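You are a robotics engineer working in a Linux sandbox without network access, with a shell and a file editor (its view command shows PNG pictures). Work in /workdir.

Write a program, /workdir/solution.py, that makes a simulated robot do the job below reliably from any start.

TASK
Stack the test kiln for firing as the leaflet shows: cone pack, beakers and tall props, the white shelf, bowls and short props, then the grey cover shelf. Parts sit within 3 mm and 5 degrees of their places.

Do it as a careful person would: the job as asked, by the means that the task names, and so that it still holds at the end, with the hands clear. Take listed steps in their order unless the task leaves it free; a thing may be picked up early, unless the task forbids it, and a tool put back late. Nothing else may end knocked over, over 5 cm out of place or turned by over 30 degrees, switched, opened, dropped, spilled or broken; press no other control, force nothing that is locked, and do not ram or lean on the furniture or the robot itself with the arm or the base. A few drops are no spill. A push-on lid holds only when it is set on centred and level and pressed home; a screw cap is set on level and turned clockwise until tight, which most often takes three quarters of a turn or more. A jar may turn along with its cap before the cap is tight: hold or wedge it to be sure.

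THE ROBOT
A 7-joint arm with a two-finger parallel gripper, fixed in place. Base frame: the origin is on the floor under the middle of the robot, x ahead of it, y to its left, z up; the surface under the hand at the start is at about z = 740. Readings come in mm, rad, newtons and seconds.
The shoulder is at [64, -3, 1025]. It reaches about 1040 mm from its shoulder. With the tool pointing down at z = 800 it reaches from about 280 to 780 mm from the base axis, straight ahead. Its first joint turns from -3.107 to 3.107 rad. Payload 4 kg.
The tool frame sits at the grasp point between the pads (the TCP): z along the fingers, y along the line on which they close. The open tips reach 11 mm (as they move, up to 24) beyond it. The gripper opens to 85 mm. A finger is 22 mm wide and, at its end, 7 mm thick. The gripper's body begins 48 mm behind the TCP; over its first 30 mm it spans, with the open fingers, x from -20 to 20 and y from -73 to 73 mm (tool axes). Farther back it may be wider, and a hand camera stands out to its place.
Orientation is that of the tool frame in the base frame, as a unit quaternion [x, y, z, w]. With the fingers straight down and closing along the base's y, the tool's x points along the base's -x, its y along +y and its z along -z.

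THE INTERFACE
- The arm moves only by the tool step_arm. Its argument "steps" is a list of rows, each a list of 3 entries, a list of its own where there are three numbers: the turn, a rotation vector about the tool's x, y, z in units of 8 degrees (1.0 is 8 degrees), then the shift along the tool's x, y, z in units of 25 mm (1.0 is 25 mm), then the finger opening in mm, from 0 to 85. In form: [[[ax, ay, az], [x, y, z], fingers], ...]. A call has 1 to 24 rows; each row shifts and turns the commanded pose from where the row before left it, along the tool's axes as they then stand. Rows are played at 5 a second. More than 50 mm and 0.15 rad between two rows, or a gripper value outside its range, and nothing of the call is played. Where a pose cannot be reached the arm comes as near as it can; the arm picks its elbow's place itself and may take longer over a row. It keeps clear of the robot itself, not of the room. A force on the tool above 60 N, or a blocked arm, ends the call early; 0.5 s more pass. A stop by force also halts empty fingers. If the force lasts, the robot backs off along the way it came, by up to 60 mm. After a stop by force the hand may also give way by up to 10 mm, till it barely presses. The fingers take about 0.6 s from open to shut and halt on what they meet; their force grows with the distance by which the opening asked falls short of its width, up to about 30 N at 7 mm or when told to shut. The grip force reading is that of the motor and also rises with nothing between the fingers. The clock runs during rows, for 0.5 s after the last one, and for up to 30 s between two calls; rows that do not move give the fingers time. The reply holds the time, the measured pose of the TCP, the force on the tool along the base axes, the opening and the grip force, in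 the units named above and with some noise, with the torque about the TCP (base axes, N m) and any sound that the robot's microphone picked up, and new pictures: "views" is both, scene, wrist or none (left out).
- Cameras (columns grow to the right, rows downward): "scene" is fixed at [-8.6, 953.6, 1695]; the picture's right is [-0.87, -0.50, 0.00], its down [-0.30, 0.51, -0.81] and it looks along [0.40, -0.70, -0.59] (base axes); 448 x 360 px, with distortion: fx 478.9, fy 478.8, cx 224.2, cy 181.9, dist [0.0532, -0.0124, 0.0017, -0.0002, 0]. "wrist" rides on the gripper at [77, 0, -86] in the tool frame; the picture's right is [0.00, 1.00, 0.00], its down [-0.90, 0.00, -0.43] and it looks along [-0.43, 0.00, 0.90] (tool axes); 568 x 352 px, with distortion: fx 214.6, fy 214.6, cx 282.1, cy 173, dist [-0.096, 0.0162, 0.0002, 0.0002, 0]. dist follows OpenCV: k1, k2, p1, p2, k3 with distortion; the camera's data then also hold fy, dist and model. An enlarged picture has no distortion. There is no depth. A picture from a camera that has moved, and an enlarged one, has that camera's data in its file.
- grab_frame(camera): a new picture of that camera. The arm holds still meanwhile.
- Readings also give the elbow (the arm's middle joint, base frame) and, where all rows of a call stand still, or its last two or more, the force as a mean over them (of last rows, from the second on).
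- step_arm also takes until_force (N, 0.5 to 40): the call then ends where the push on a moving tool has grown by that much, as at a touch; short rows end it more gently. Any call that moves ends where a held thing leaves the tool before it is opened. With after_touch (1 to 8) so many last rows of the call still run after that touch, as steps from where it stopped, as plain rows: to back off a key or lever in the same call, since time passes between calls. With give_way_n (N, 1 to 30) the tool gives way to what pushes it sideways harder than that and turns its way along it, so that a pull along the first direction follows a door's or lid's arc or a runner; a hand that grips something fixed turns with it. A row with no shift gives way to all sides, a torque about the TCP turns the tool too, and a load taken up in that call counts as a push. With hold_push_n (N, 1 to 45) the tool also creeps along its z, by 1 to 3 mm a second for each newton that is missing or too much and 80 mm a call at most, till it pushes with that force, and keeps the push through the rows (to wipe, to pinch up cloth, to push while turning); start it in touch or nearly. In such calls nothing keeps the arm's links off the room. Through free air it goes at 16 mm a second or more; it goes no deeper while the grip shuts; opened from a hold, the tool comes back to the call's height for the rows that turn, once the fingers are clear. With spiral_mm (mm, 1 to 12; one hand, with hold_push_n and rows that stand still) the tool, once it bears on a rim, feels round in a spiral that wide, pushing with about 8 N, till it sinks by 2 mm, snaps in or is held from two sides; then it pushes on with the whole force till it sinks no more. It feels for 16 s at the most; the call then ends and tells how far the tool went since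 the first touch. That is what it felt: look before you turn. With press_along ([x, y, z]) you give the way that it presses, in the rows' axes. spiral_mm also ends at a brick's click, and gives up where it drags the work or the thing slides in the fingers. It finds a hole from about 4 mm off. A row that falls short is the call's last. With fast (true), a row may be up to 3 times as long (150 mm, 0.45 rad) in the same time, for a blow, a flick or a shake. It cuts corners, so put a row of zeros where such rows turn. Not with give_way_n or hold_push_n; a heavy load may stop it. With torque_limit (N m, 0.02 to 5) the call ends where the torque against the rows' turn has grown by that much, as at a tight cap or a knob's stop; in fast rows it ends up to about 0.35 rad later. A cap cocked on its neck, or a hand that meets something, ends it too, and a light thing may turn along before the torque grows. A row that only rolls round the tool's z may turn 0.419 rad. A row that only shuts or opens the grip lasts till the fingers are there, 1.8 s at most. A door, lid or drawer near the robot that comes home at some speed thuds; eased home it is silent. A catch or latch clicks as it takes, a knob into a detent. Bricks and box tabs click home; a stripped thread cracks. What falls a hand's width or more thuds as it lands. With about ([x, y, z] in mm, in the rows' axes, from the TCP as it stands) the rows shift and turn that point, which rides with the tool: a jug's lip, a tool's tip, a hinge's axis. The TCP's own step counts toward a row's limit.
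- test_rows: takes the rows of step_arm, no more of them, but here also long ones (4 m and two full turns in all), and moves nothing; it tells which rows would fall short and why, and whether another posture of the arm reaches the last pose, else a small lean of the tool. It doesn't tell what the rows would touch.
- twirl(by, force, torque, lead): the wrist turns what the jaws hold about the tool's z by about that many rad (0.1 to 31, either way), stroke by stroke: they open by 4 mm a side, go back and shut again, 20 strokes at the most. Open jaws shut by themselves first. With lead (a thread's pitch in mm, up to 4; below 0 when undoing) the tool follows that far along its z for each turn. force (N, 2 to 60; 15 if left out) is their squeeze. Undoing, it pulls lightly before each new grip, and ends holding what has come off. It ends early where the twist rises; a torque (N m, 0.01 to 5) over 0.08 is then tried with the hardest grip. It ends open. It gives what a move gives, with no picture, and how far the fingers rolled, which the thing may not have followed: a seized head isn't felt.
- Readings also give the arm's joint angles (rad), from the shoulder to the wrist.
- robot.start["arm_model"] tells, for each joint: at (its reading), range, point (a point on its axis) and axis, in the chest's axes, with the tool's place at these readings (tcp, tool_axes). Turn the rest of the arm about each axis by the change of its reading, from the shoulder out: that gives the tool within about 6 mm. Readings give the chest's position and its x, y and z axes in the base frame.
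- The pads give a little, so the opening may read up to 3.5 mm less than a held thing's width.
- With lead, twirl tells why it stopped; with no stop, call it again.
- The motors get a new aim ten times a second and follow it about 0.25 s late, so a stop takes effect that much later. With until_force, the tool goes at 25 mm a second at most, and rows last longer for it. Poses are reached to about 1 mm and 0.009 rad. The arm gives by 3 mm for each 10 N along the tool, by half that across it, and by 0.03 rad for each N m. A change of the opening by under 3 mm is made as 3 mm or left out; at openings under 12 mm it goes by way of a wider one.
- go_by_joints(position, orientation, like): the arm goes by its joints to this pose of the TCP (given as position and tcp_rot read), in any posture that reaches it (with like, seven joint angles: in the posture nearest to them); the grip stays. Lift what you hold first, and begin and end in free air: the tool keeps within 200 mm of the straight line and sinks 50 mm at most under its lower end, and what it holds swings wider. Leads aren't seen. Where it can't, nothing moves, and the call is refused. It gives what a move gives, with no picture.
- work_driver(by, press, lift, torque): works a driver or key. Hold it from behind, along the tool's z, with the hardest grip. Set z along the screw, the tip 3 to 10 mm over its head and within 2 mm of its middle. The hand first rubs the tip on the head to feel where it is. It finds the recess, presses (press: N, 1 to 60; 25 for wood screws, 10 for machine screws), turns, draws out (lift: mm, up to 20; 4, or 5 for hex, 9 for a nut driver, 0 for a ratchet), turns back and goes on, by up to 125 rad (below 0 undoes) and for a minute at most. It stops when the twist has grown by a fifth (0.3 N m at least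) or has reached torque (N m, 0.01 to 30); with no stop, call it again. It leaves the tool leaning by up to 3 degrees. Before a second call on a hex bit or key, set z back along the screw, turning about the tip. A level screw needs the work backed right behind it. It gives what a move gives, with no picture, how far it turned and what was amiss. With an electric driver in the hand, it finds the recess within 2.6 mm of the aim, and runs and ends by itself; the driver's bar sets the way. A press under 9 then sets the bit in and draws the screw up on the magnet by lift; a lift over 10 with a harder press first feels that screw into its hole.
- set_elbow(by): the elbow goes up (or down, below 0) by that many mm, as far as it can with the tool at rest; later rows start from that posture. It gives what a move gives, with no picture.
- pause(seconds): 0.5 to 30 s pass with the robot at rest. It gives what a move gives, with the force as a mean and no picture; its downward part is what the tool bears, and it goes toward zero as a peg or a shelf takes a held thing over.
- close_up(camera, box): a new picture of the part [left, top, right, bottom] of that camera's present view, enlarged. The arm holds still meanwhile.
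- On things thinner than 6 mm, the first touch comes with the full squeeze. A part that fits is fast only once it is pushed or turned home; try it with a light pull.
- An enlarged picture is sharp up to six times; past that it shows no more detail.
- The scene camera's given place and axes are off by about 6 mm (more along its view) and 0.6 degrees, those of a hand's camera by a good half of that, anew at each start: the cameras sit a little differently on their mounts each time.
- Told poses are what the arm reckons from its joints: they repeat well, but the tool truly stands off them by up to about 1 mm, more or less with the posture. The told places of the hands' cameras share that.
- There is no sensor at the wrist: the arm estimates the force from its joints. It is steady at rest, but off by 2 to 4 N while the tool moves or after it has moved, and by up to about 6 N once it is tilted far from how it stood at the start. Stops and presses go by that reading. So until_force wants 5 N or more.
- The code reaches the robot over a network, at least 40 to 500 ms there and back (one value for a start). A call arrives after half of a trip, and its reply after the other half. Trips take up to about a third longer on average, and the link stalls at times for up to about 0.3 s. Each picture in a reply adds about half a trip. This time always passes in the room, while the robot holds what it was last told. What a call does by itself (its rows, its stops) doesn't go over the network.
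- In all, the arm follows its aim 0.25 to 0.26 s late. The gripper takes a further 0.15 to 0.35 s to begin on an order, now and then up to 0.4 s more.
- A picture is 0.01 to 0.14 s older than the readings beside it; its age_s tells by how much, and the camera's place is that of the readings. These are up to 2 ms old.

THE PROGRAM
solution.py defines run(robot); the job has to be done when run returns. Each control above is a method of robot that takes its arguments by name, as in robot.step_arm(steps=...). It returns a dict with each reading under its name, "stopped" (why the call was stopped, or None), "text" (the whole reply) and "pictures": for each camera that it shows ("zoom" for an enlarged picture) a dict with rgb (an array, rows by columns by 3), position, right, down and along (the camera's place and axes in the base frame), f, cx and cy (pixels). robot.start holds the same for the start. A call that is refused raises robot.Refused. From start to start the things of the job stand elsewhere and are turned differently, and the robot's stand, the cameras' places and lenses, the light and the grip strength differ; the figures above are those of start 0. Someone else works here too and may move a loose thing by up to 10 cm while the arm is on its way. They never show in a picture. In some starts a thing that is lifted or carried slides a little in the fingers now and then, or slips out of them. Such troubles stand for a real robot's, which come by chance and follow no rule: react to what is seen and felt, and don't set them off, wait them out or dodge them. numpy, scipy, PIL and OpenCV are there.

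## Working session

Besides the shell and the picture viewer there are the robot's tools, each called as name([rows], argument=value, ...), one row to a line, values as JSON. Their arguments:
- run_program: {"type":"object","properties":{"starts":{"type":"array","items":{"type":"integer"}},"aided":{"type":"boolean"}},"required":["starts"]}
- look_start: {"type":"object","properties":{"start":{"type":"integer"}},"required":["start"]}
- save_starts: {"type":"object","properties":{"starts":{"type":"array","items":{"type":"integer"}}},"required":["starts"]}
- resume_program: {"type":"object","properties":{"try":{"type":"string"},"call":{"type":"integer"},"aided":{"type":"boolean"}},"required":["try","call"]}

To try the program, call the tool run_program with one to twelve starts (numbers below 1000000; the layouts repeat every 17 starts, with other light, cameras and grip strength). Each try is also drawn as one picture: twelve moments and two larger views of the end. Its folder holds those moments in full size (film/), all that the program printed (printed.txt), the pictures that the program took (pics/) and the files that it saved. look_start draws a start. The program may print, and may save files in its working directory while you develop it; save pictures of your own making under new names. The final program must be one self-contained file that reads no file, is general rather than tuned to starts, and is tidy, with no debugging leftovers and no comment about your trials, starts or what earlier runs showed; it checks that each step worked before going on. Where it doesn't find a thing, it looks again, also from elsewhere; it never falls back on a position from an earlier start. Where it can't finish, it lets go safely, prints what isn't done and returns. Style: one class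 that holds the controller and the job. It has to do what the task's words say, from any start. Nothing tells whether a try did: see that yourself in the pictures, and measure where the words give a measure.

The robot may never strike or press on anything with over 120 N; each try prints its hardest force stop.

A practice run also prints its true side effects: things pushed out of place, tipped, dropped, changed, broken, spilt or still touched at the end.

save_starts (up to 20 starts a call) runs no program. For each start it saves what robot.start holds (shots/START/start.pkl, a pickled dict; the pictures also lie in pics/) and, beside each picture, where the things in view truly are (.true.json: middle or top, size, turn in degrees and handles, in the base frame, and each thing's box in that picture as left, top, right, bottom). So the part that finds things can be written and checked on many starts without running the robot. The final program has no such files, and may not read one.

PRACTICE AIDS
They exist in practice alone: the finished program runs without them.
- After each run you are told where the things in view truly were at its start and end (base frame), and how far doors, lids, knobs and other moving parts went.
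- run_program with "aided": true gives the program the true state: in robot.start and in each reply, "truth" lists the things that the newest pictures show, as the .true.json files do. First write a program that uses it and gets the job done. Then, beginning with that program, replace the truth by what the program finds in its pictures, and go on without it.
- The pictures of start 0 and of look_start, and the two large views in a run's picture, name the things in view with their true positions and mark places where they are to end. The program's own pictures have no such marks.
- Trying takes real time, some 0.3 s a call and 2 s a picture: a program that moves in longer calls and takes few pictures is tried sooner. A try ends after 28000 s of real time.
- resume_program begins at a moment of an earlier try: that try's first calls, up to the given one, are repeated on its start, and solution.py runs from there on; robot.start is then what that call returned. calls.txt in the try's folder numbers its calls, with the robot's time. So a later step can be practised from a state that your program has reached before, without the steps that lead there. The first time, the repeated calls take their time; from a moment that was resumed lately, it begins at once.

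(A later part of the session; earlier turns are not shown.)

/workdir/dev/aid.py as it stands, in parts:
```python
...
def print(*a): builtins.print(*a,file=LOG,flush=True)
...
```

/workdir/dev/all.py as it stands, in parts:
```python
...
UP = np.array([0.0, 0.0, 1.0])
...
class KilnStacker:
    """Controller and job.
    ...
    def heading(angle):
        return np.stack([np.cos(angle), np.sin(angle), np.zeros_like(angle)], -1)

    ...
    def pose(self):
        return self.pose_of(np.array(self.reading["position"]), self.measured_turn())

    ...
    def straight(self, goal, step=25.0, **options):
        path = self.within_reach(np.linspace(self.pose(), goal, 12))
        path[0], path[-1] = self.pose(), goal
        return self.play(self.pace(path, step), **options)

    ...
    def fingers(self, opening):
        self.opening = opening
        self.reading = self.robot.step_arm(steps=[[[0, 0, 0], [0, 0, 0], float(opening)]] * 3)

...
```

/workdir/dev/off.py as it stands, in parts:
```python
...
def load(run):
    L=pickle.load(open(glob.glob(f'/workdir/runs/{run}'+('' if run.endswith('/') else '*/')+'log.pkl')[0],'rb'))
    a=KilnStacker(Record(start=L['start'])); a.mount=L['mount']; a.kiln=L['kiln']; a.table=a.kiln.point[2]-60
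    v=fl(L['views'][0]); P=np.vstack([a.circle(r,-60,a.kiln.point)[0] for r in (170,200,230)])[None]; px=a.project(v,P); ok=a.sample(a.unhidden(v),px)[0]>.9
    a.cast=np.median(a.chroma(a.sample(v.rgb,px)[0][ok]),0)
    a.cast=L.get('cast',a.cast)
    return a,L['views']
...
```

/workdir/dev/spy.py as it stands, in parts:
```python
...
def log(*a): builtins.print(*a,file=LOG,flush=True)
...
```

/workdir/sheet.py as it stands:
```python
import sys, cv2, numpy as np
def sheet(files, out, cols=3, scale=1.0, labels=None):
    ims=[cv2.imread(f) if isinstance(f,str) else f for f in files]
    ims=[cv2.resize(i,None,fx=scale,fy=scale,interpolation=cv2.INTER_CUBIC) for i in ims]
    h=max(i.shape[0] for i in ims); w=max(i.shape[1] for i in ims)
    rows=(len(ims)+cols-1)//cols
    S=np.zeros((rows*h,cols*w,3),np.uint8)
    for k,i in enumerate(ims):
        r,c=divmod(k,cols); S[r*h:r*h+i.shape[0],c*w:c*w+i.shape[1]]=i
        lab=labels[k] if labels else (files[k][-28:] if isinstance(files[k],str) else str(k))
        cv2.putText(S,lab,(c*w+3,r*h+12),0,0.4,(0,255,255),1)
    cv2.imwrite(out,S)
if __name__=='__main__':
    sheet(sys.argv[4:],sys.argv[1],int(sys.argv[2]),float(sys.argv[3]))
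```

```bash
cd /workdir; grep -v -e 'update survey' -e 'admit False' runs/027_start90/log.txt | cut -c1-260 | tail -40; cat dev/tj.py; python3 dev/tj.py 027_start90 114 124
```

```text
31 t=539.2 CARRY white shelf [764.5 -16.1 770. ] tilt 0 yaw -0 -> [707.6  56.7 747. ] tilt 0
  34 update approach white shelf like 0.92/0.6 moved [0.2 0.2 0. ] turned [0.  0.  0.8] | fit-true [-0.3 -0.9  0.5] tilt 0 yaw -90.0
  37 shut w=16.1 hand [ 0.4 -0.2  5. ] F=[-1.6, 2.6, -1.2]
  41 held measure_held white shelf like 0.88/0.0 moved [-0.1 -1.  -0.9] turned [-0.1 -1.1  0.7] | fit-true [-1.  -0.8 -1.1] tilt 0 yaw -90.0
   CALL 42 step_arm 563.7 stopped in row 5: the force on the tool changed by as much as was asked; the commanded pos [] [725.7, 57.8, 791.1] [-0.133, 1.122, -0.595, 0.962, 0.604, 1.134, -0.407] 16.1 [-2.2, 0.6, -1.6]
  42 down off [ 0.4  0.3 21.6] F=[-2.2, 0.6, -1.6] hand [-0.6 -0.1  4. ] J3=-0.595
  44 held measure_held white shelf like 0.88/0.0 moved [ 0.2 -0.7 -0.9] turned [-1.3 -1.4  0.1] | fit-true [ 0.  -1.4 -1.3] tilt 2 yaw -91.0
   CALL 45 step_arm 569.4 stopped in row 10: the force on the tool changed by as much as was asked; the commanded po [] [726.1, 58.0, 791.6] [-0.134, 1.141, -0.595, 0.906, 0.562, 1.182, -0.368] 16.1 [-2.9, 0.1, -0.6]
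  45 down off [ 0.3  0.5 21.7] F=[-2.9, 0.1, -0.6] hand [-1.   1.4  2.3] J3=-0.595
  47 held measure_held white shelf like 0.89/0.0 moved [ 0.2 -0.  -0.1] turned [-0.1 -1.  -0. ] | fit-true [-0.2 -2.2 -0.9] tilt 1 yaw -91.0
   CALL 48 step_arm 575.0 stopped in row 10: the force on the tool changed by as much as was asked; the commanded po [] [725.8, 58.1, 790.8] [-0.126, 1.148, -0.581, 0.883, 0.543, 1.201, -0.353] 16.5 [-3.9, 0.5, 1.3]
  48 down off [-0.2  0.6 21.1] F=[-3.9, 0.5, 1.3] hand [-1.   1.5  1.5] J3=-0.581
114 t=746.4 CARRY grey shelf [ 764.9 -545.   770. ] tilt 0 yaw -0 -> [764.7 -15.9 770. ] tilt 0
  117 update approach grey shelf like 0.90/0.7 moved [-0.6 -0.2  0. ] turned [ 0.   0.  -0.1] | fit-true [-0.7 -0.1 -0. ] tilt 0 yaw -90.0
   CALL 120 step_arm 779.6 stopped in row 2: the force on the tool passed its limit at 77 N (the readings are from af [] [749.3, -522.1, 795.8] [-0.525, 1.283, 0.096, 0.599, 0.304, 0.738, -0.695] 15.6 [-3.2, -0.5, 4.1]
  120 shut w=15.6 hand [-60.2  -0.1  35.4] F=[-3.2, -0.5, 4.1]
  125 held measure_held grey shelf like 0.30/0.0 moved [ -1.7   0.6 -29.7] turned [ 0.6  1.6 -0.3] | fit-true [  6.1  -3.7 -56.4] tilt 28 yaw -63.0
   CALL 126 step_arm 792.3 stopped in row 8: the force on the tool changed by as much as was asked; the commanded pos [] [741.0, -2.7, 804.6] [0.344, 0.892, 0.314, 1.552, 0.56, 0.276, -1.23] 15.6 [-2.5, -1.0, 0.0]
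  126 down off [ 0.3 -0.3  8.9] F=[-2.5, -1.0, 0.0] hand [-29.7   0.4  35.6] J3=0.314
  128 held measure_held grey shelf like 0.25/0.0 moved [ -1.6   0.2 -39.8] turned [ 1.4  3.5 -0.5] | fit-true [  6.1  -4.2 -64.2] tilt 13 yaw -60.0
   CALL 129 step_arm 797.8 stopped in row 10: the force on the tool changed by as much as was asked; the commanded po [] [741.4, -2.3, 804.6] [0.332, 0.89, 0.3, 1.543, 0.543, 0.291, -1.206] 15.6 [-1.5, 0.9, -0.3]
  129 down off [0.5 0.2 8.6] F=[-1.5, 0.9, -0.3] hand [-29.8   0.4  34.9] J3=0.3
  131 held measure_held grey shelf like 0.25/0.0 moved [ -1.4  -0.1 -39.4] turned [ 1.   3.2 -0.6] | fit-true [  6.   -3.8 -64. ] tilt 13 yaw -60.0
   CALL 132 step_arm 803.5 stopped in row 10: the force on the tool changed by as much as was asked; the commanded po [] [741.3, -2.0, 804.7] [0.344, 0.894, 0.318, 1.548, 0.532, 0.281, -1.203] 15.6 [-3.6, 0.9, 0.0]
  132 down off [0.5 0.5 8.8] F=[-3.6, 0.9, 0.0] hand [-29.7   0.4  35.2] J3=0.318
  153 admit True grey shelf [ 764.1 -546.9  770. ] tilt 0 yaw 2 like 0.95/3.5
   POSTURE 202 go_by_joints [-0.405, 0.372, 0.18, 0.967, -0.072, 1.805, 0.056]
real 456 cpu 185 kiln [ 639.8 -280.9  800. ]
import pickle,sys,glob,numpy as np
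from types import SimpleNamespace as Record
from scipy.spatial.transform import Rotation
np.set_printoptions(precision=2,suppress=True,linewidth=200)
L=pickle.load(open(glob.glob(f'/workdir/runs/{sys.argv[1]}*/log.pkl')[0],'rb'))
for n,name,t,p,q,j,e,st,kw in L['trace']:
    if int(sys.argv[2])<=n<=int(sys.argv[3]) and name!='close_up':
        R=Rotation.from_quat(q).as_matrix(); ang=np.degrees([np.arctan2(R[0,1],-R[1,1]),np.arcsin(-R[2,1]),np.arctan2(R[2,0],-R[2,2])]).round()
        print(n,name[:9],len(kw.get('steps',[])),np.round(p),ang,np.array(j),'elbow',np.round(e),(st or '')[:100])
115 step_arm 13 [ 751. -519.  815.] [-60.   0.  35.] [-0.53  1.26  0.08  0.58  0.3   0.78 -0.68] elbow [ 404. -206. 1152.] 
116 step_arm 3 [ 751. -519.  814.] [-60.  -0.  35.] [-0.53  1.26  0.08  0.58  0.3   0.78 -0.68] elbow [ 404. -206. 1152.] 
119 step_arm 8 [ 749. -520.  791.] [-60.  -0.  35.] [-0.53  1.29  0.09  0.6   0.3   0.73 -0.69] elbow [ 407. -207. 1142.] 
120 step_arm 3 [ 749. -522.  796.] [-60.  -0.  35.] [-0.53  1.28  0.1   0.6   0.3   0.74 -0.69] elbow [ 407. -207. 1144.] stopped in row 2: the force on the tool passed its limit at 77 N (the readings are from after the st
121 step_arm 6 [ 749. -519.  812.] [-60.  -0.  35.] [-0.53  1.26  0.09  0.59  0.3   0.77 -0.68] elbow [ 404. -206. 1152.] 
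122 step_arm 24 [741.  -2. 870.] [-30.   0.  35.] [ 0.29  0.78  0.22  1.51  0.55  0.44 -1.14] elbow [ 345.   79. 1324.] 
123 step_arm 4 [740.  -3. 825.] [-30.   0.  35.] [ 0.32  0.85  0.27  1.53  0.56  0.35 -1.2 ] elbow [ 364.   94. 1300.] 
```

```bash
cd /workdir; grep -H 'passed its limit' runs/*/log.txt | cut -c1-330; grep -H -i 'force stop' runs/*/printed.txt | head -3; grep -l 'passed its limit' runs/*/calls.txt; head -5 runs/019_start67/calls.txt; grep -H ' shut w=1[56]' runs/0{15,16,17,18,23,26}*/log.txt | awk '{print $0}' | sed 's/.*runs\///' | cut -c1-140 | awk -F'F=' '{split($2,a,/[][, ]+/); m=sqrt(a[2]^2+a[3]^2+a[4]^2); if (m>7) print m, $0}' | sort -n | tail -20
```

```text
runs/027_start90/log.txt:   CALL 120 step_arm 779.6 stopped in row 2: the force on the tool passed its limit at 77 N (the readings are from af [] [749.3, -522.1, 795.8] [-0.525, 1.283, 0.096, 0.599, 0.304, 0.738, -0.695] 15.6 [-3.2, -0.5, 4.1]
1 2.1 s step_arm
2 10.1 s go_by_joints
3 12.3 s step_arm
4 12.5 s close_up
5 15.6 s step_arm
```

```bash
cd /workdir; grep -H 'CALL' runs/0{15,16,17,18,23,26}*/log.txt | grep -v 'changed by as much' | sed 's/.*runs\///' | cut -c1-210 | head -50; grep -h ' shut w=1[56]' runs/0{15,16,17,18,23,26}*/log.txt | awk '{gsub(/[][]/," "); print int($7+0.5)}' | sort -n | uniq -c
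```

```text
015_start27/log.txt:   CALL 71 step_arm 146.2 stopped in row 7: the held thing left the tool; the commanded pose is now the measured one ['heard: thud'] [537.6, 27.3, 933.7] [0.202, 0.508, 0.227, 1.569, -0.124,
015_start28/log.txt:   CALL 115 step_arm 208.2  ['out of reach, approached as far as the arm can: row 10 (row 10: joint 4 at its end (1 is at the shoulder); short by 10.0 mm and 0.0 rad)'] [759.0, -83.4, 860.7]
015_start28/log.txt:   CALL 116 step_arm 211.2  ['out of reach, approached as far as the arm can: row 8 (row 8: joint 4 at its end (1 is at the shoulder); short by 14.0 mm and 0.0 rad)'] [758.8, -83.5, 860.5] [
015_start28/log.txt:   CALL 119 step_arm 221.9  ['out of reach, approached as far as the arm can: row 15 (row 15: joint 4 at its end (1 is at the shoulder); short by 10.0 mm and 0.0 rad)'] [761.8, -84.1, 858.2]
015_start7/log.txt:   CALL 136 step_arm 226.1  ['out of reach, approached as far as the arm can: row 8 (row 8: joint 4 at its end (1 is at the shoulder); short by 15.0 mm and 0.0 rad)'] [777.9, -193.5, 867.2] [
015_start7/log.txt:   CALL 137 step_arm 228.8  ['out of reach, approached as far as the arm can: row 8 (row 8: joint 4 at its end (1 is at the shoulder); short by 16.0 mm and 0.0 rad)'] [777.8, -193.4, 836.5] [
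015_start7/log.txt:   CALL 140 step_arm 238.8  ['out of reach, approached as far as the arm can: row 16 (row 16: joint 4 at its end (1 is at the shoulder); short by 16.0 mm and 0.0 rad)'] [775.9, -193.7, 850.6]
017_start50/log.txt:   CALL 137 step_arm 237.4  ['heard: thud, thud'] [626.8, 271.9, 981.1] [0.88, 0.808, 0.946, 1.112, 2.473, -1.326, -2.902] 38.0 [-1.1, 1.3, -2.2]
017_start50/log.txt:   CALL 149 step_arm 257.9  ['out of reach, approached as far as the arm can: row 7 (row 7: joint 6, 7 at its end (1 is at the shoulder); short by 8.0 mm and 0.0 rad)'] [484.4, 371.3, 1025.7
017_start50/log.txt:   CALL 151 step_arm 259.6  ['out of reach, approached as far as the arm can: row 1 (row 1: joint 6, 7 at its end (1 is at the shoulder); short by 12.0 mm and 0.017 rad)'] [483.0, 372.7, 102
017_start50/log.txt:   CALL 152 step_arm 260.6  ['out of reach, approached as far as the arm can: row 2 (row 2: joint 6, 7 at its end (1 is at the shoulder); short by 39.0 mm and 0.0 rad)'] [482.5, 370.8, 1045.
017_start51/log.txt:   CALL 196 step_arm 362.3  ['heard: thud'] [575.2, -351.7, 963.1] [-0.565, 0.834, 0.087, 0.846, -0.063, 1.464, 0.037] 57.1 [1.2, -1.1, -1.0]
017_start53/log.txt:   CALL 101 step_arm 202.8 stopped in row 5: the held thing left the tool; the commanded pose is now the measured one [] [605.2, 363.4, 943.6] [0.569, 0.944, -0.058, 0.688, 0.047, 1.506, -0.
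017_start53/log.txt:   CALL 232 step_arm 450.0  ['heard: thud'] [562.9, -12.9, 997.5] [-0.145, 0.511, -0.195, 1.346, 0.101, 1.297, -0.019] 36.9 [-0.6, -0.5, 0.6]
017_start54/log.txt:   CALL 86 step_arm 146.6  ['heard: thud'] [625.8, 88.6, 944.0] [0.141, 0.705, -0.024, 1.162, 0.016, 1.276, 0.007] 58.1 [0.8, 0.2, -1.1]
017_start57/log.txt:   CALL 204 step_arm 351.7  ['heard: thud'] [541.6, -64.9, 996.2] [0.035, 0.461, 0.26, 1.433, -0.113, 1.262, 0.115] 37.6 [-0.3, -0.6, -0.5]
018_start59/log.txt:   CALL 112 step_arm 203.7  ['heard: thud'] [562.9, -7.7, 959.9] [-0.079, 0.534, -0.099, 1.424, 0.056, 1.189, -0.15] 37.6 [-0.7, -2.2, -0.8]
018_start61/log.txt:   CALL 219 step_arm 412.3  ['heard: thud'] [639.8, -309.8, 994.7] [-0.073, 0.511, 0.499, 1.653, -0.204, 0.349, -0.094] 38.6 [-0.1, -0.8, 1.6]
018_start62/log.txt:   CALL 56 step_arm 113.3 stopped in row 8: the held thing left the tool; the commanded pose is now the measured one ['heard: thud'] [585.2, -47.4, 912.8] [-0.01, 0.688, 0.188, 1.314, -0.161
018_start62/log.txt:   CALL 226 step_arm 402.9  ['heard: thud'] [536.2, -403.3, 953.5] [-0.579, 0.84, 0.314, 0.888, -0.229, 1.44, 0.115] 55.2 [0.2, -1.4, -0.6]
018_start63/log.txt:   CALL 189 step_arm 309.5  ['heard: thud'] [428.3, -274.2, 962.8] [-0.335, 0.447, 0.45, 1.597, -0.204, 1.147, 0.192] 57.2 [-1.4, -0.1, -0.6]
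018_start64/log.txt:   CALL 89 step_arm 199.0  ['heard: thud'] [609.2, 313.8, 934.1] [0.532, 0.948, -0.023, 0.714, 0.061, 1.553, 0.494] 57.3 [-0.2, 0.0, 1.1]
018_start65/log.txt:   CALL 163 step_arm 309.6  ['heard: thud'] [573.0, -113.5, 954.3] [-0.187, 0.583, 0.054, 1.354, -0.028, 1.206, 0.0] 58.0 [-0.5, -1.5, 0.0]
023_start80/log.txt:   CALL 42 step_arm 80.3 stopped in row 7: the held thing left the tool; the commanded pose is now the measured one [] [760.3, 144.2, 876.7] [0.19, 1.101, -0.051, 0.569, 0.052, 1.384, -0.058
026_start90/log.txt:   CALL 158 step_arm 309.0  ['heard: thud'] [646.2, -114.0, 960.8] [-0.318, 0.771, -0.281, 1.011, 0.197, 1.377, -0.093] 38.1 [-1.5, 0.5, 0.4]
026_start90/log.txt:   CALL 186 step_arm 365.7 stopped in row 5: the held thing left the tool; the commanded pose is now the measured one [] [610.2, -30.8, 850.6] [-0.232, 0.782, -0.351, 1.398, 0.332, 1.011, -0
026_start91/log.txt:   CALL 308 step_arm 551.4  ['out of reach, approached as far as the arm can: row 8 (row 8: joint 1 at its end (1 is at the shoulder); short by 20.0 mm and 0.0 rad)'] [701.9, -180.0, 1028.4]
026_start91/log.txt:   CALL 310 step_arm 553.3  ['out of reach, approached as far as the arm can: row 1 (row 1: joint 1 at its end (1 is at the shoulder); short by 10.0 mm and 0.0 rad)'] [701.3, -180.9, 1028.8]
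026_start91/log.txt:   CALL 311 step_arm 554.2  ['out of reach, approached as far as the arm can: row 1 (row 1: joint 1 at its end (1 is at the shoulder); short by 15.0 mm and 0.0 rad)'] [700.9, -179.8, 1031.8]
026_start92/log.txt:   CALL 191 step_arm 326.5  ['heard: thud, thud'] [571.7, -180.2, 961.6] [-0.311, 0.555, 0.044, 1.382, -0.019, 1.117, 0.007] 58.1 [-0.2, -1.6, 0.4]
026_start94/log.txt:   CALL 253 step_arm 455.5  ['heard: thud, thud'] [526.3, -253.3, 994.1] [-0.307, 0.571, 0.337, 1.264, -0.18, 1.333, 0.197] 37.5 [0.4, -1.4, 0.2]
026_start96/log.txt:   CALL 189 step_arm 322.2  ['heard: thud'] [603.0, -441.8, 963.8] [-0.651, 0.906, 0.103, 0.714, -0.084, 1.347, 0.031] 55.4 [-0.4, -0.8, 1.8]
026_start98/log.txt:   CALL 280 step_arm 543.9  ['heard: thud'] [531.8, -80.4, 946.5] [-0.14, 0.492, 0.045, 1.538, -0.021, 1.119, 0.014] 36.7 [-0.4, -0.5, 1.8]
     15 0
     13 2
     25 3
     24 5
      1 7
      4 8
      8 10
      5 12
      9 13
      5 15
      3 17
      9 18
     17 20
      1 22
      5 23
     15 25
      2 27
      2 28
      1 30
      3 35
```

```bash
cd /workdir; cat > dev/sk4.py <<'EOF'
exec(open('/workdir/dev/off.py').read())
a,V=load('027_start90/')
S=[v for v in V if v.n in (117,118,124,125)]
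print([(v.n,v.tag,v.rgb.shape) for v in S])
ims=[cv2.resize(v.rgb[...,::-1],(800,int(800*v.rgb.shape[0]/v.rgb.shape[1]))) for v in S]
h=max(i.shape[0] for i in ims)
cv2.imwrite('/workdir/v/sk4.png',np.hstack([np.pad(i,((0,h-i.shape[0]),(0,0),(0,0))) for i in ims[:2]]))
for v in S:
    print(v.n,[ (t['name'],t['centre'],t['tilt'],t['yaw']) for t in v.truth if 'shelf' in t['name'] or 'rest' in t['name'] or 'stand' in t['name']])
print({t['name'] for v in V for t in v.truth})
EOF
python3 dev/sk4.py
```

```text
[(117, 'approach', (351, 568, 3)), (118, 'neighbours_unmoved', (351, 568, 3)), (124, 'neighbours_unmoved', (351, 568, 3)), (125, 'measure_held', (351, 568, 3))]
117 [('white kiln shelf', [763.0, -14.0, 774.0], 0, -90.0), ('grey cover shelf', [765.0, -545.0, 771.0], 0, -90.0), ('shelf rest', [765.0, -545.0, 755.0], 0, -90.0)]
118 [('white kiln shelf', [763.0, -14.0, 774.0], 0, -90.0), ('grey cover shelf', [765.0, -545.0, 771.0], 0, -90.0), ('shelf rest', [765.0, -545.0, 755.0], 0, -90.0)]
124 [('white kiln shelf', [763.0, -14.0, 774.0], 0, -90.0), ('grey cover shelf', [756.0, -12.0, 827.0], 28, -63.0), ('shelf rest', [765.0, -15.0, 755.0], 0, -90.0)]
125 [('white kiln shelf', [763.0, -14.0, 774.0], 0, -90.0), ('grey cover shelf', [756.0, -12.0, 827.0], 28, -63.0), ('shelf rest', [765.0, -15.0, 755.0], 0, -90.0)]
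{'yellow beaker', 'white kiln shelf', 'blue beaker', 'small pink bowl', 'cone pack', 'grey cover shelf', 'short kiln prop', 'tall kiln prop', 'green beaker', 'shelf rest', 'leaflet'}
```

View /workdir/v/sk4.png

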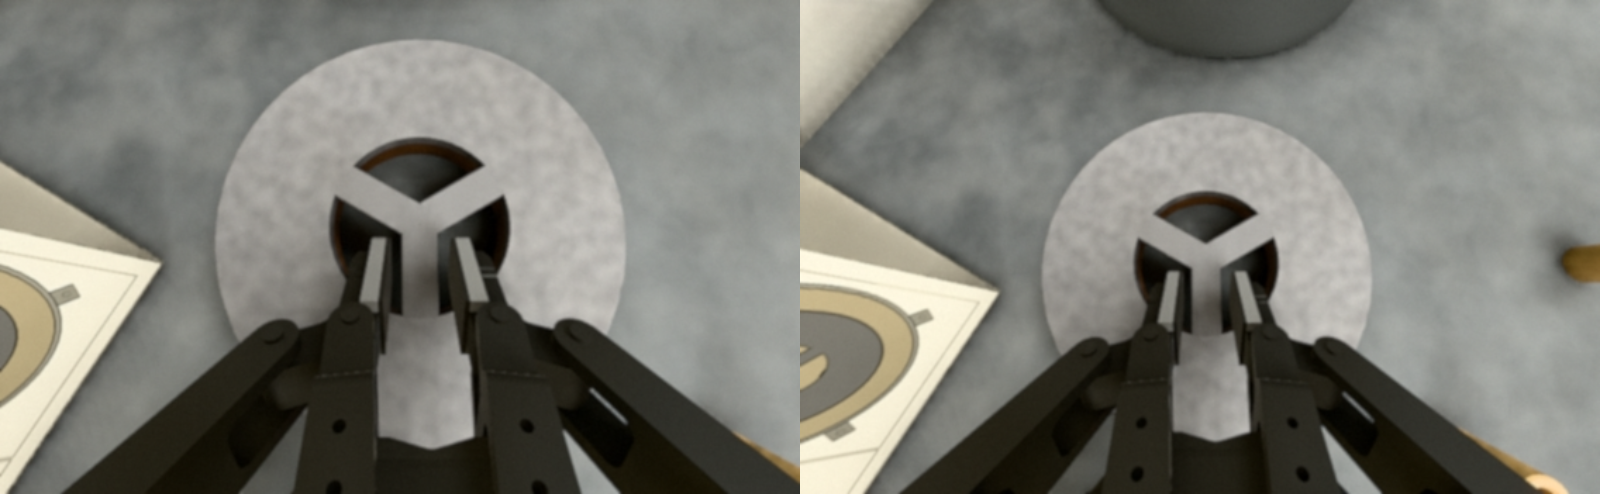

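```bash
cd /workdir; head -3 runs/027_start90/calls.txt; wc -l runs/027_start90/calls.txt; grep -n '77[0-9]\.[0-9] s' runs/027_start90/calls.txt; python3 - <<'EOF'
import pickle,numpy as np
from types import SimpleNamespace as Record
L=pickle.load(open('/workdir/runs/027_start90/log.pkl','rb'))
for n,name,t,p,q,j,e,st,kw in L['trace']:
    if 116<=n<=121: print(n,name,t,p,q,st, {k:v for k,v in kw.items() if k!='steps'})
EOF
```

```text
1 2.2 s step_arm
2 9.7 s go_by_joints
3 12.3 s step_arm
453 runs/027_start90/calls.txt
366:366 773.6 s step_arm
367:367 775.0 s step_arm
368:368 775.2 s close_up
369:369 775.6 s close_up
370:370 778.1 s step_arm
371:371 779.6 s step_arm
116 step_arm 775.0 [750.7, -519.1, 814.5] [0.826, -0.477, 0.261, 0.151] None {}
117 close_up None None None None {'camera': 'wrist', 'box': [129, 49, 425, 347]}
118 close_up None None None None {'camera': 'wrist', 'box': [0, 0, 568, 352]}
119 step_arm 778.1 [749.4, -519.6, 790.7] [0.826, -0.477, 0.261, 0.151] None {'until_force': 12}
120 step_arm 779.6 [749.3, -522.1, 795.8] [0.824, -0.477, 0.263, 0.153] stopped in row 2: the force on the tool passed its limit at 77 N (the readings are from after the stop); the commanded pose is now the measured one {}
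121 step_arm 781.6 [749.3, -519.4, 811.5] [0.826, -0.477, 0.26, 0.151] None {}
```

```bash
cd /workdir; cp solution.py dev/resume_027.py; cat dev/all.py > solution.py; cat >> solution.py <<'EOF'


def run(robot):
    robot.start={**robot.start,**robot.grab_frame(camera='wrist')}
    a=KilnStacker(robot); a.opening=23.0
    home=a.pose(); print(home)
    def rep(tag):
        r=a.reading; print(tag,r['time_s'],r['position'],r['width'],r['wrist_force'],r['wrist_torque'],(r['stopped'] or '')[:70],[ (t['centre'],t['tilt'],t['yaw']) for t in (r.get('truth') or []) if 'grey' in t['name']])
    def shut(ws): a.reading=robot.step_arm(steps=[[[0,0,0],[0,0,0],float(w)] for w in ws],views='wrist')
    fw=a.heading(np.float64(home[3])); side=np.cross(UP,fw)
    for d,s in [(0,0),(0,0),(1,0),(2,0),(-1,0),(-2,0),(0,1.5),(0,-1.5),(0,0)]:
        goal=home+np.array([*(d*fw+s*side),0,0,0]); a.straight(goal,3); rep(f'at {d} {s}')
        shut([0,0,0]); rep('   shut'); a.fingers(23.0)
EOF
```

```text
(no output)
```

resume_program(try="027_start90", call=370, aided=true)

```text
start 90: the program ran to its end; ended at 827 s after 28 calls; force stops 0; side effects: none; picture: runs/028_start90/film.png
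truly, at the start (base frame, mm): tall kiln prop middle [550.0, -136.0, 777.0], turned 180.0 degrees; tall kiln prop middle [679.0, 110.0, 777.0], turned 173.0 degrees; tall kiln prop middle [537.0, 102.0, 777.0], turned -40.0 degrees; short kiln prop middle [574.0, -522.0, 765.0], turned 104.0 degrees; short kiln prop middle [836.0, -341.0, 765.0], turned -22.0 degrees; short kiln prop middle [532.0, -679.0, 765.0], turned -142.0 degrees; white kiln shelf middle [765.0, -15.0, 774.0], turned -90.0 degrees; grey cover shelf middle [765.0, -545.0, 771.0], turned -90.0 degrees; blue beaker middle [418.0, -28.0, 769.0], turned 106.0 degrees; small pink bowl middle [520.0, -460.0, 756.0], turned -4.0 degrees; green beaker middle [623.0, 19.0, 769.0], turned -126.0 degrees; small pink bowl middle [477.0, -204.0, 756.0], turned 34.0 degrees; yellow beaker middle [541.0, -57.0, 769.0], turned -85.0 degrees; small pink bowl middle [349.0, -337.0, 756.0], turned 101.0 degrees; cone pack middle [353.0, -477.0, 763.0], turned 109.0 degrees
truly, at the end (base frame, mm): short kiln prop middle [574.0, -522.0, 765.0], turned 104.0 degrees; short kiln prop middle [335.0, -588.0, 765.0], turned -81.0 degrees; short kiln prop middle [532.0, -679.0, 765.0], turned -142.0 degrees; white kiln shelf middle [765.0, -13.0, 774.0], turned -90.0 degrees; grey cover shelf middle [764.0, -544.0, 771.0], turned -90.0 degrees; blue beaker middle [577.0, -279.0, 829.0], turned 77.0 degrees; small pink bowl middle [520.0, -460.0, 756.0], turned -4.0 degrees; green beaker middle [673.0, -335.0, 829.0], turned -155.0 degrees; small pink bowl middle [477.0, -204.0, 756.0], turned 34.0 degrees; small pink bowl middle [349.0, -337.0, 756.0], turned 101.0 degrees; cone pack middle [641.0, -279.0,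 823.0], turned -90.0 degrees; shelf rest middle [766.0, -544.0, 755.0], turned -90.0 degrees; kiln hood middle [900.0, -820.0, 865.0], turned -90.0 degrees; leaflet middle [974.0, -246.0, 873.0], turned -89.0 degrees
[ 7.49900000e+02 -5.19900000e+02  7.86600000e+02 -1.04363285e+00
  3.98051359e-04  6.16276432e-01]
at 0 0 780.5 [749.9, -519.8, 786.6] 23.1 [0.3, 0.4, 3.1] [-0.3, -0.15, 0.12]  [([765.0, -545.0, 771.0], 0, -90.0)]
   shut 782.2 [749.6, -519.2, 785.7] 16.1 [-0.1, -0.3, 3.1] [-0.03, -0.03, 0.26]  [([764.0, -544.0, 771.0], 0, -90.0)]
at 0 0 785.5 [749.6, -519.6, 786.0] 22.9 [-1.7, 0.5, 2.2] [-0.12, -0.23, 0.04]  [([764.0, -544.0, 771.0], 0, -90.0)]
   shut 787.5 [749.3, -519.6, 786.5] 16.1 [-1.9, 0.7, 2.1] [-0.13, -0.29, 0.12]  [([764.0, -544.0, 771.0], 0, -90.0)]
at 1 0 791.0 [750.3, -520.6, 786.0] 22.9 [-1.4, 1.0, 0.9] [-0.16, -0.13, 0.02]  [([764.0, -544.0, 771.0], 0, -90.0)]
   shut 792.7 [750.0, -520.7, 786.2] 16.1 [-2.7, 1.5, 2.3] [-0.09, -0.07, 0.05]  [([764.0, -544.0, 771.0], 0, -90.0)]
at 2 0 796.1 [750.0, -521.7, 786.4] 22.9 [-2.6, 0.4, 0.7] [-0.14, -0.21, 0.18]  [([764.0, -544.0, 771.0], 0, -90.0)]
   shut 797.9 [750.2, -521.3, 786.4] 16.1 [-0.5, 0.8, 2.2] [0.09, 0.02, 0.28]  [([764.0, -544.0, 771.0], 0, -90.0)]
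at -1 0 801.7 [749.6, -518.9, 787.5] 22.9 [-0.7, 1.0, 1.7] [-0.36, -0.21, 0.07]  [([764.0, -545.0, 771.0], 0, -90.0)]
   shut 803.4 [749.3, -518.7, 787.1] 16.1 [-1.5, 0.6, 1.3] [-0.27, -0.31, 0.12]  [([765.0, -545.0, 771.0], 0, -90.0)]
at -2 0 806.9 [749.3, -518.6, 787.2] 22.4 [0.1, 0.2, 3.5] [-0.28, -0.04, -0.07]  [([764.0, -544.0, 771.0], 0, -90.0)]
   shut 808.8 [749.6, -517.4, 786.5] 16.1 [-4.0, 3.5, 2.4] [-0.26, -0.45, 0.32]  [([765.0, -544.0, 771.0], 0, -90.0)]
at 0 1.5 812.3 [750.6, -518.5, 785.7] 22.9 [-1.5, 0.7, -0.6] [-0.27, -0.18, 0.18]  [([764.0, -544.0, 771.0], 0, -90.0)]
   shut 814.0 [750.5, -518.5, 785.8] 16.1 [-3.2, -0.2, 0.4] [0.01, -0.26, 0.31]  [([765.0, -543.0, 771.0], 0, -90.0)]
at 0 -1.5 817.4 [749.5, -520.7, 786.9] 22.9 [-1.2, -0.1, 0.3] [-0.12, -0.22, 0.14]  [([765.0, -543.0, 771.0], 0, -90.0)]
   shut 819.2 [749.6, -520.4, 787.2] 16.1 [-0.5, 1.0, 0.8] [-0.05, -0.31, 0.3]  [([764.0, -544.0, 771.0], 0, -90.0)]
at 0 0 822.6 [749.9, -519.7, 786.0] 22.9 [-1.7, 2.0, 0.8] [-0.27, -0.18, 0.01]  [([763.0, -544.0, 771.0], 0, -90.0)]
   shut 824.4 [749.6, -519.9, 786.2] 16.1 [-2.9, 0.8, 1.1] [-0.15, -0.24, 0.06]  [([764.0, -544.0, 771.0], 0, -90.0)]
```

```bash
cd /workdir; grep -H ' held measure' runs/0{18,23,25,26}*/log.txt | sed 's/.*runs\///; s/\/log.txt://' | awk '{k=$5" "$6; for(i=1;i<=NF;i++) if($i=="like"){split($(i+1),a,"/"); l=a[1]}; n[k]++; if(l<0.7) print $0}  END{for(k in n) print k,n[k]}' | cut -c1-200
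```

```text
018_start52  341 held measure_held grey shelf like 0.66/0.0 moved [-0.3 -0.1 -1. ] turned [-0.   0.8  0.1] | fit-true [-0.1 -0.2 -0.7] tilt 0 yaw -90.0
018_start56  291 held measure_held short prop like 0.69/0.0 moved [-1.1 -0.7 -1.2] turned [-0.3  0.4 -0. ] | fit-true [-0.3 -0.  -2.1] tilt 1 yaw 132.0
018_start63  299 held measure_held grey shelf like 0.65/0.0 moved [-0.   0.2 -1.7] turned [ 0.1  0.3 -0.1] | fit-true [-0.7  0.9 -1.7] tilt 0 yaw -90.0
023_start82  303 held measure_held grey shelf like 0.64/0.0 moved [ 0.  -1.  -0.4] turned [-0.4 -0.   0.5] | fit-true [ 1.  -2.2 -0.9] tilt 0 yaw -90.0
023_start84  275 held measure_held grey shelf like 0.61/0.0 moved [-0.   1.  -1.1] turned [-0.   0.7 -0.8] | fit-true [ 0.3  1.7 -0.5] tilt 0 yaw -90.0
023_start86  259 held measure_held grey shelf like 0.65/0.0 moved [-0.3  1.2 -0.8] turned [ 0.5 -0.4 -0.7] | fit-true [ 0.6  0.7 -0.4] tilt 0 yaw -90.0
023_start89  254 held measure_held grey shelf like 0.68/0.0 moved [-0.5  0.6 -1.1] turned [ 0.1 -0.1 -0.3] | fit-true [-0.2  0.8 -0.6] tilt 0 yaw -90.0
025_start80  322 held measure_held grey shelf like 0.61/0.0 moved [ 0.3  0.3 -1.5] turned [ 0.1 -0.  -0.3] | fit-true [ 1.4 -0.1 -1.1] tilt 0 yaw -90.0
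026_start96  231 held measure_held bowl like 0.62/0.0 moved [-0.7 -0.6 -1.4] turned [-0.5 -2.3 -0.2] | fit-true [-3.3  2.6  1.1] tilt 46 yaw 90.0
026_start96  265 held measure_held bowl like 0.42/0.0 moved [0.9 1.  0.3] turned [ 1.4 -1.5  0.1] | fit-true [-0.1 -2.9  2.2] tilt 31 yaw -1.0
026_start96  270 held measure_held bowl like 0.44/0.0 moved [-1.4 -1.  -0.6] turned [-1.7  2.3  0. ] | fit-true [-0.7 -3.3  0.3] tilt 31 yaw -1.0
026_start96  273 held measure_held bowl like 0.41/0.0 moved [-0.8 -0.7  0.1] turned [-1.1  1.1  0. ] | fit-true [-0.1 -3.8  1.6] tilt 31 yaw 0.0
026_start96  428 held measure_held bowl like 0.50/0.0 moved [-0.6 -0.5  2.8] turned [-0.5  0.8 -0. ] | fit-true [-1.  -2.7  6.1] tilt 25 yaw -9.0
026_start96  431 held measure_held bowl like 0.49/0.0 moved [-0.2 -0.1  1.6] turned [ 0.2 -0.  -0. ] | fit-true [-1.2 -2.5  5.3] tilt 25 yaw -9.0
026_start96  434 held measure_held bowl like 0.54/0.0 moved [-0.7 -0.4  1.9] turned [-0.5  1.1 -0. ] | fit-true [-1.6 -3.3  5.2] tilt 25 yaw -9.0
026_start96  531 held measure_held bowl like 0.40/0.0 moved [-1.2 -1.2  0.5] turned [-2.   1.9  0. ] | fit-true [-0.2 -3.1  1.5] tilt 32 yaw 1.0
026_start96  534 held measure_held bowl like 0.41/0.0 moved [0.1 0.3 0.2] turned [ 0.7 -0.4  0. ] | fit-true [ 0.9 -2.7  0.9] tilt 32 yaw 1.0
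026_start96  539 held measure_held bowl like 0.44/0.0 moved [-1.  -0.4 -1. ] turned [-1.4  2.2  0.1] | fit-true [ 0.1 -2.9  0.6] tilt 32 yaw 1.0
026_start96  634 held measure_held bowl like 0.42/0.0 moved [2.2 2.6 1.5] turned [ 3.8 -3.9  0.2] | fit-true [ 2.1 -0.   2.1] tilt 30 yaw 0.0
026_start96  639 held measure_held bowl like 0.43/0.0 moved [0.1 0.  0.4] turned [ 0.6 -0.9  0. ] | fit-true [ 0.7 -2.6  0.8] tilt 29 yaw -1.0
026_start96  644 held measure_held bowl like 0.41/0.0 moved [-0.2  0.   0.1] turned [ 0.5 -0.2 -0. ] | fit-true [ 0.2 -2.5  0.4] tilt 29 yaw -1.0
026_start96  700 held measure_held bowl like 0.50/0.0 moved [-1.4 -0.8  2.5] turned [-1.5  2.3  0. ] | fit-true [-1.3 -3.5  5.2] tilt 22 yaw 3.0
026_start96  703 held measure_held bowl like 0.50/0.0 moved [-0.1 -0.  -0. ] turned [-0.1  0.3 -0. ] | fit-true [-1.9 -3.2  5. ] tilt 24 yaw 3.0
026_start96  706 held measure_held bowl like 0.58/0.0 moved [-0.2  0.  -0.2] turned [ 0.4  0.  -0. ] | fit-true [-1.7 -3.3  5.6] tilt 24 yaw 2.0
026_start96  814 held measure_held bowl like 0.64/0.0 moved [-0.9 -0.6  1.1] turned [-0.6  1.  -0. ] | fit-true [-2.5 -2.8  5.1] tilt 22 yaw -14.0
026_start96  817 held measure_held bowl like 0.50/0.0 moved [-0.9 -1.  -0.7] turned [-1.4  1.3 -0. ] | fit-true [-3.1 -3.2  5. ] tilt 22 yaw -14.0
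026_start96  820 held measure_held bowl like 0.67/0.0 moved [-0.6 -0.3 -0.5] turned [-0.1  0.6 -0. ] | fit-true [-2.1 -3.3  5.3] tilt 20 yaw -15.0
026_start96  883 held measure_held bowl like 0.62/0.0 moved [-0.9 -0.4  1.3] turned [-0.3  1.4 -0. ] | fit-true [-2.  -1.9  5.8] tilt 22 yaw -10.0
026_start96  886 held measure_held bowl like 0.65/0.0 moved [-0.4 -0.5  0.5] turned [-0.3  0.2 -0. ] | fit-true [-2.4 -2.9  5.1] tilt 21 yaw -11.0
026_start96  889 held measure_held bowl like 0.64/0.0 moved [-0.1 -0.2  0.2] turned [-0.  -0.2 -0. ] | fit-true [-2.7 -3.   5.2] tilt 21 yaw -11.0
026_start96  939 held measure_held bowl like 0.44/0.0 moved [-1.4 -1.2  5.4] turned [-1.7  2.1 -0. ] | fit-true [-1.4 -2.2  4.5] tilt 32 yaw -22.0
026_start96  944 held measure_held bowl like 0.44/0.0 moved [0.4 0.6 5.7] turned [ 1.7 -1.2 -0. ] | fit-true [ 0.2 -2.1  4.8] tilt 32 yaw -22.0
026_start96  949 held measure_held bowl like 0.41/0.0 moved [-0.2 -0.1  3.9] turned [ 0.1 -0.2  0. ] | fit-true [-0.8 -2.4  3.4] tilt 30 yaw -22.0
026_start96  1010 held measure_held bowl like 0.56/0.0 moved [-1.  -1.   4.8] turned [-1.2  1.4 -0. ] | fit-true [-1.3 -2.3  6.8] tilt 24 yaw 1.0
026_start96  1013 held measure_held bowl like 0.63/0.0 moved [-0.1 -0.1 -0.5] turned [ 0.2 -0.1 -0. ] | fit-true [-2.4 -2.2  5.6] tilt 25 yaw 1.0
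026_start96  1016 held measure_held bowl like 0.63/0.0 moved [-0.2 -0.4  0.5] turned [-0.5 -0.  -0. ] | fit-true [-2.2 -3.   5.6] tilt 25 yaw 1.0
026_start96  1064 held measure_held bowl like 0.50/0.0 moved [0.2 0.3 5.4] turned [ 0.9 -0.6 -0. ] | fit-true [-0.8 -1.5  5.3] tilt 24 yaw -19.0
026_start97  340 held measure_held grey shelf like 0.66/0.0 moved [-0.4  0.7 -1.1] turned [ 0.2  0.4 -0.3] | fit-true [-0.5  1.3 -1.8] tilt 0 yaw -90.0
026_start98  380 held measure_held grey shelf like 0.62/0.0 moved [-0.1 -0.8 -1.3] turned [-0.4  0.9  0.4] | fit-true [ 0.5 -0.3 -1. ] tilt 0 yaw -90.0
short prop 130
yellow beaker 41
cone pack 40
tall prop 117
green beaker 42
white shelf 35
bowl like 163
grey shelf 33
blue beaker 41
```

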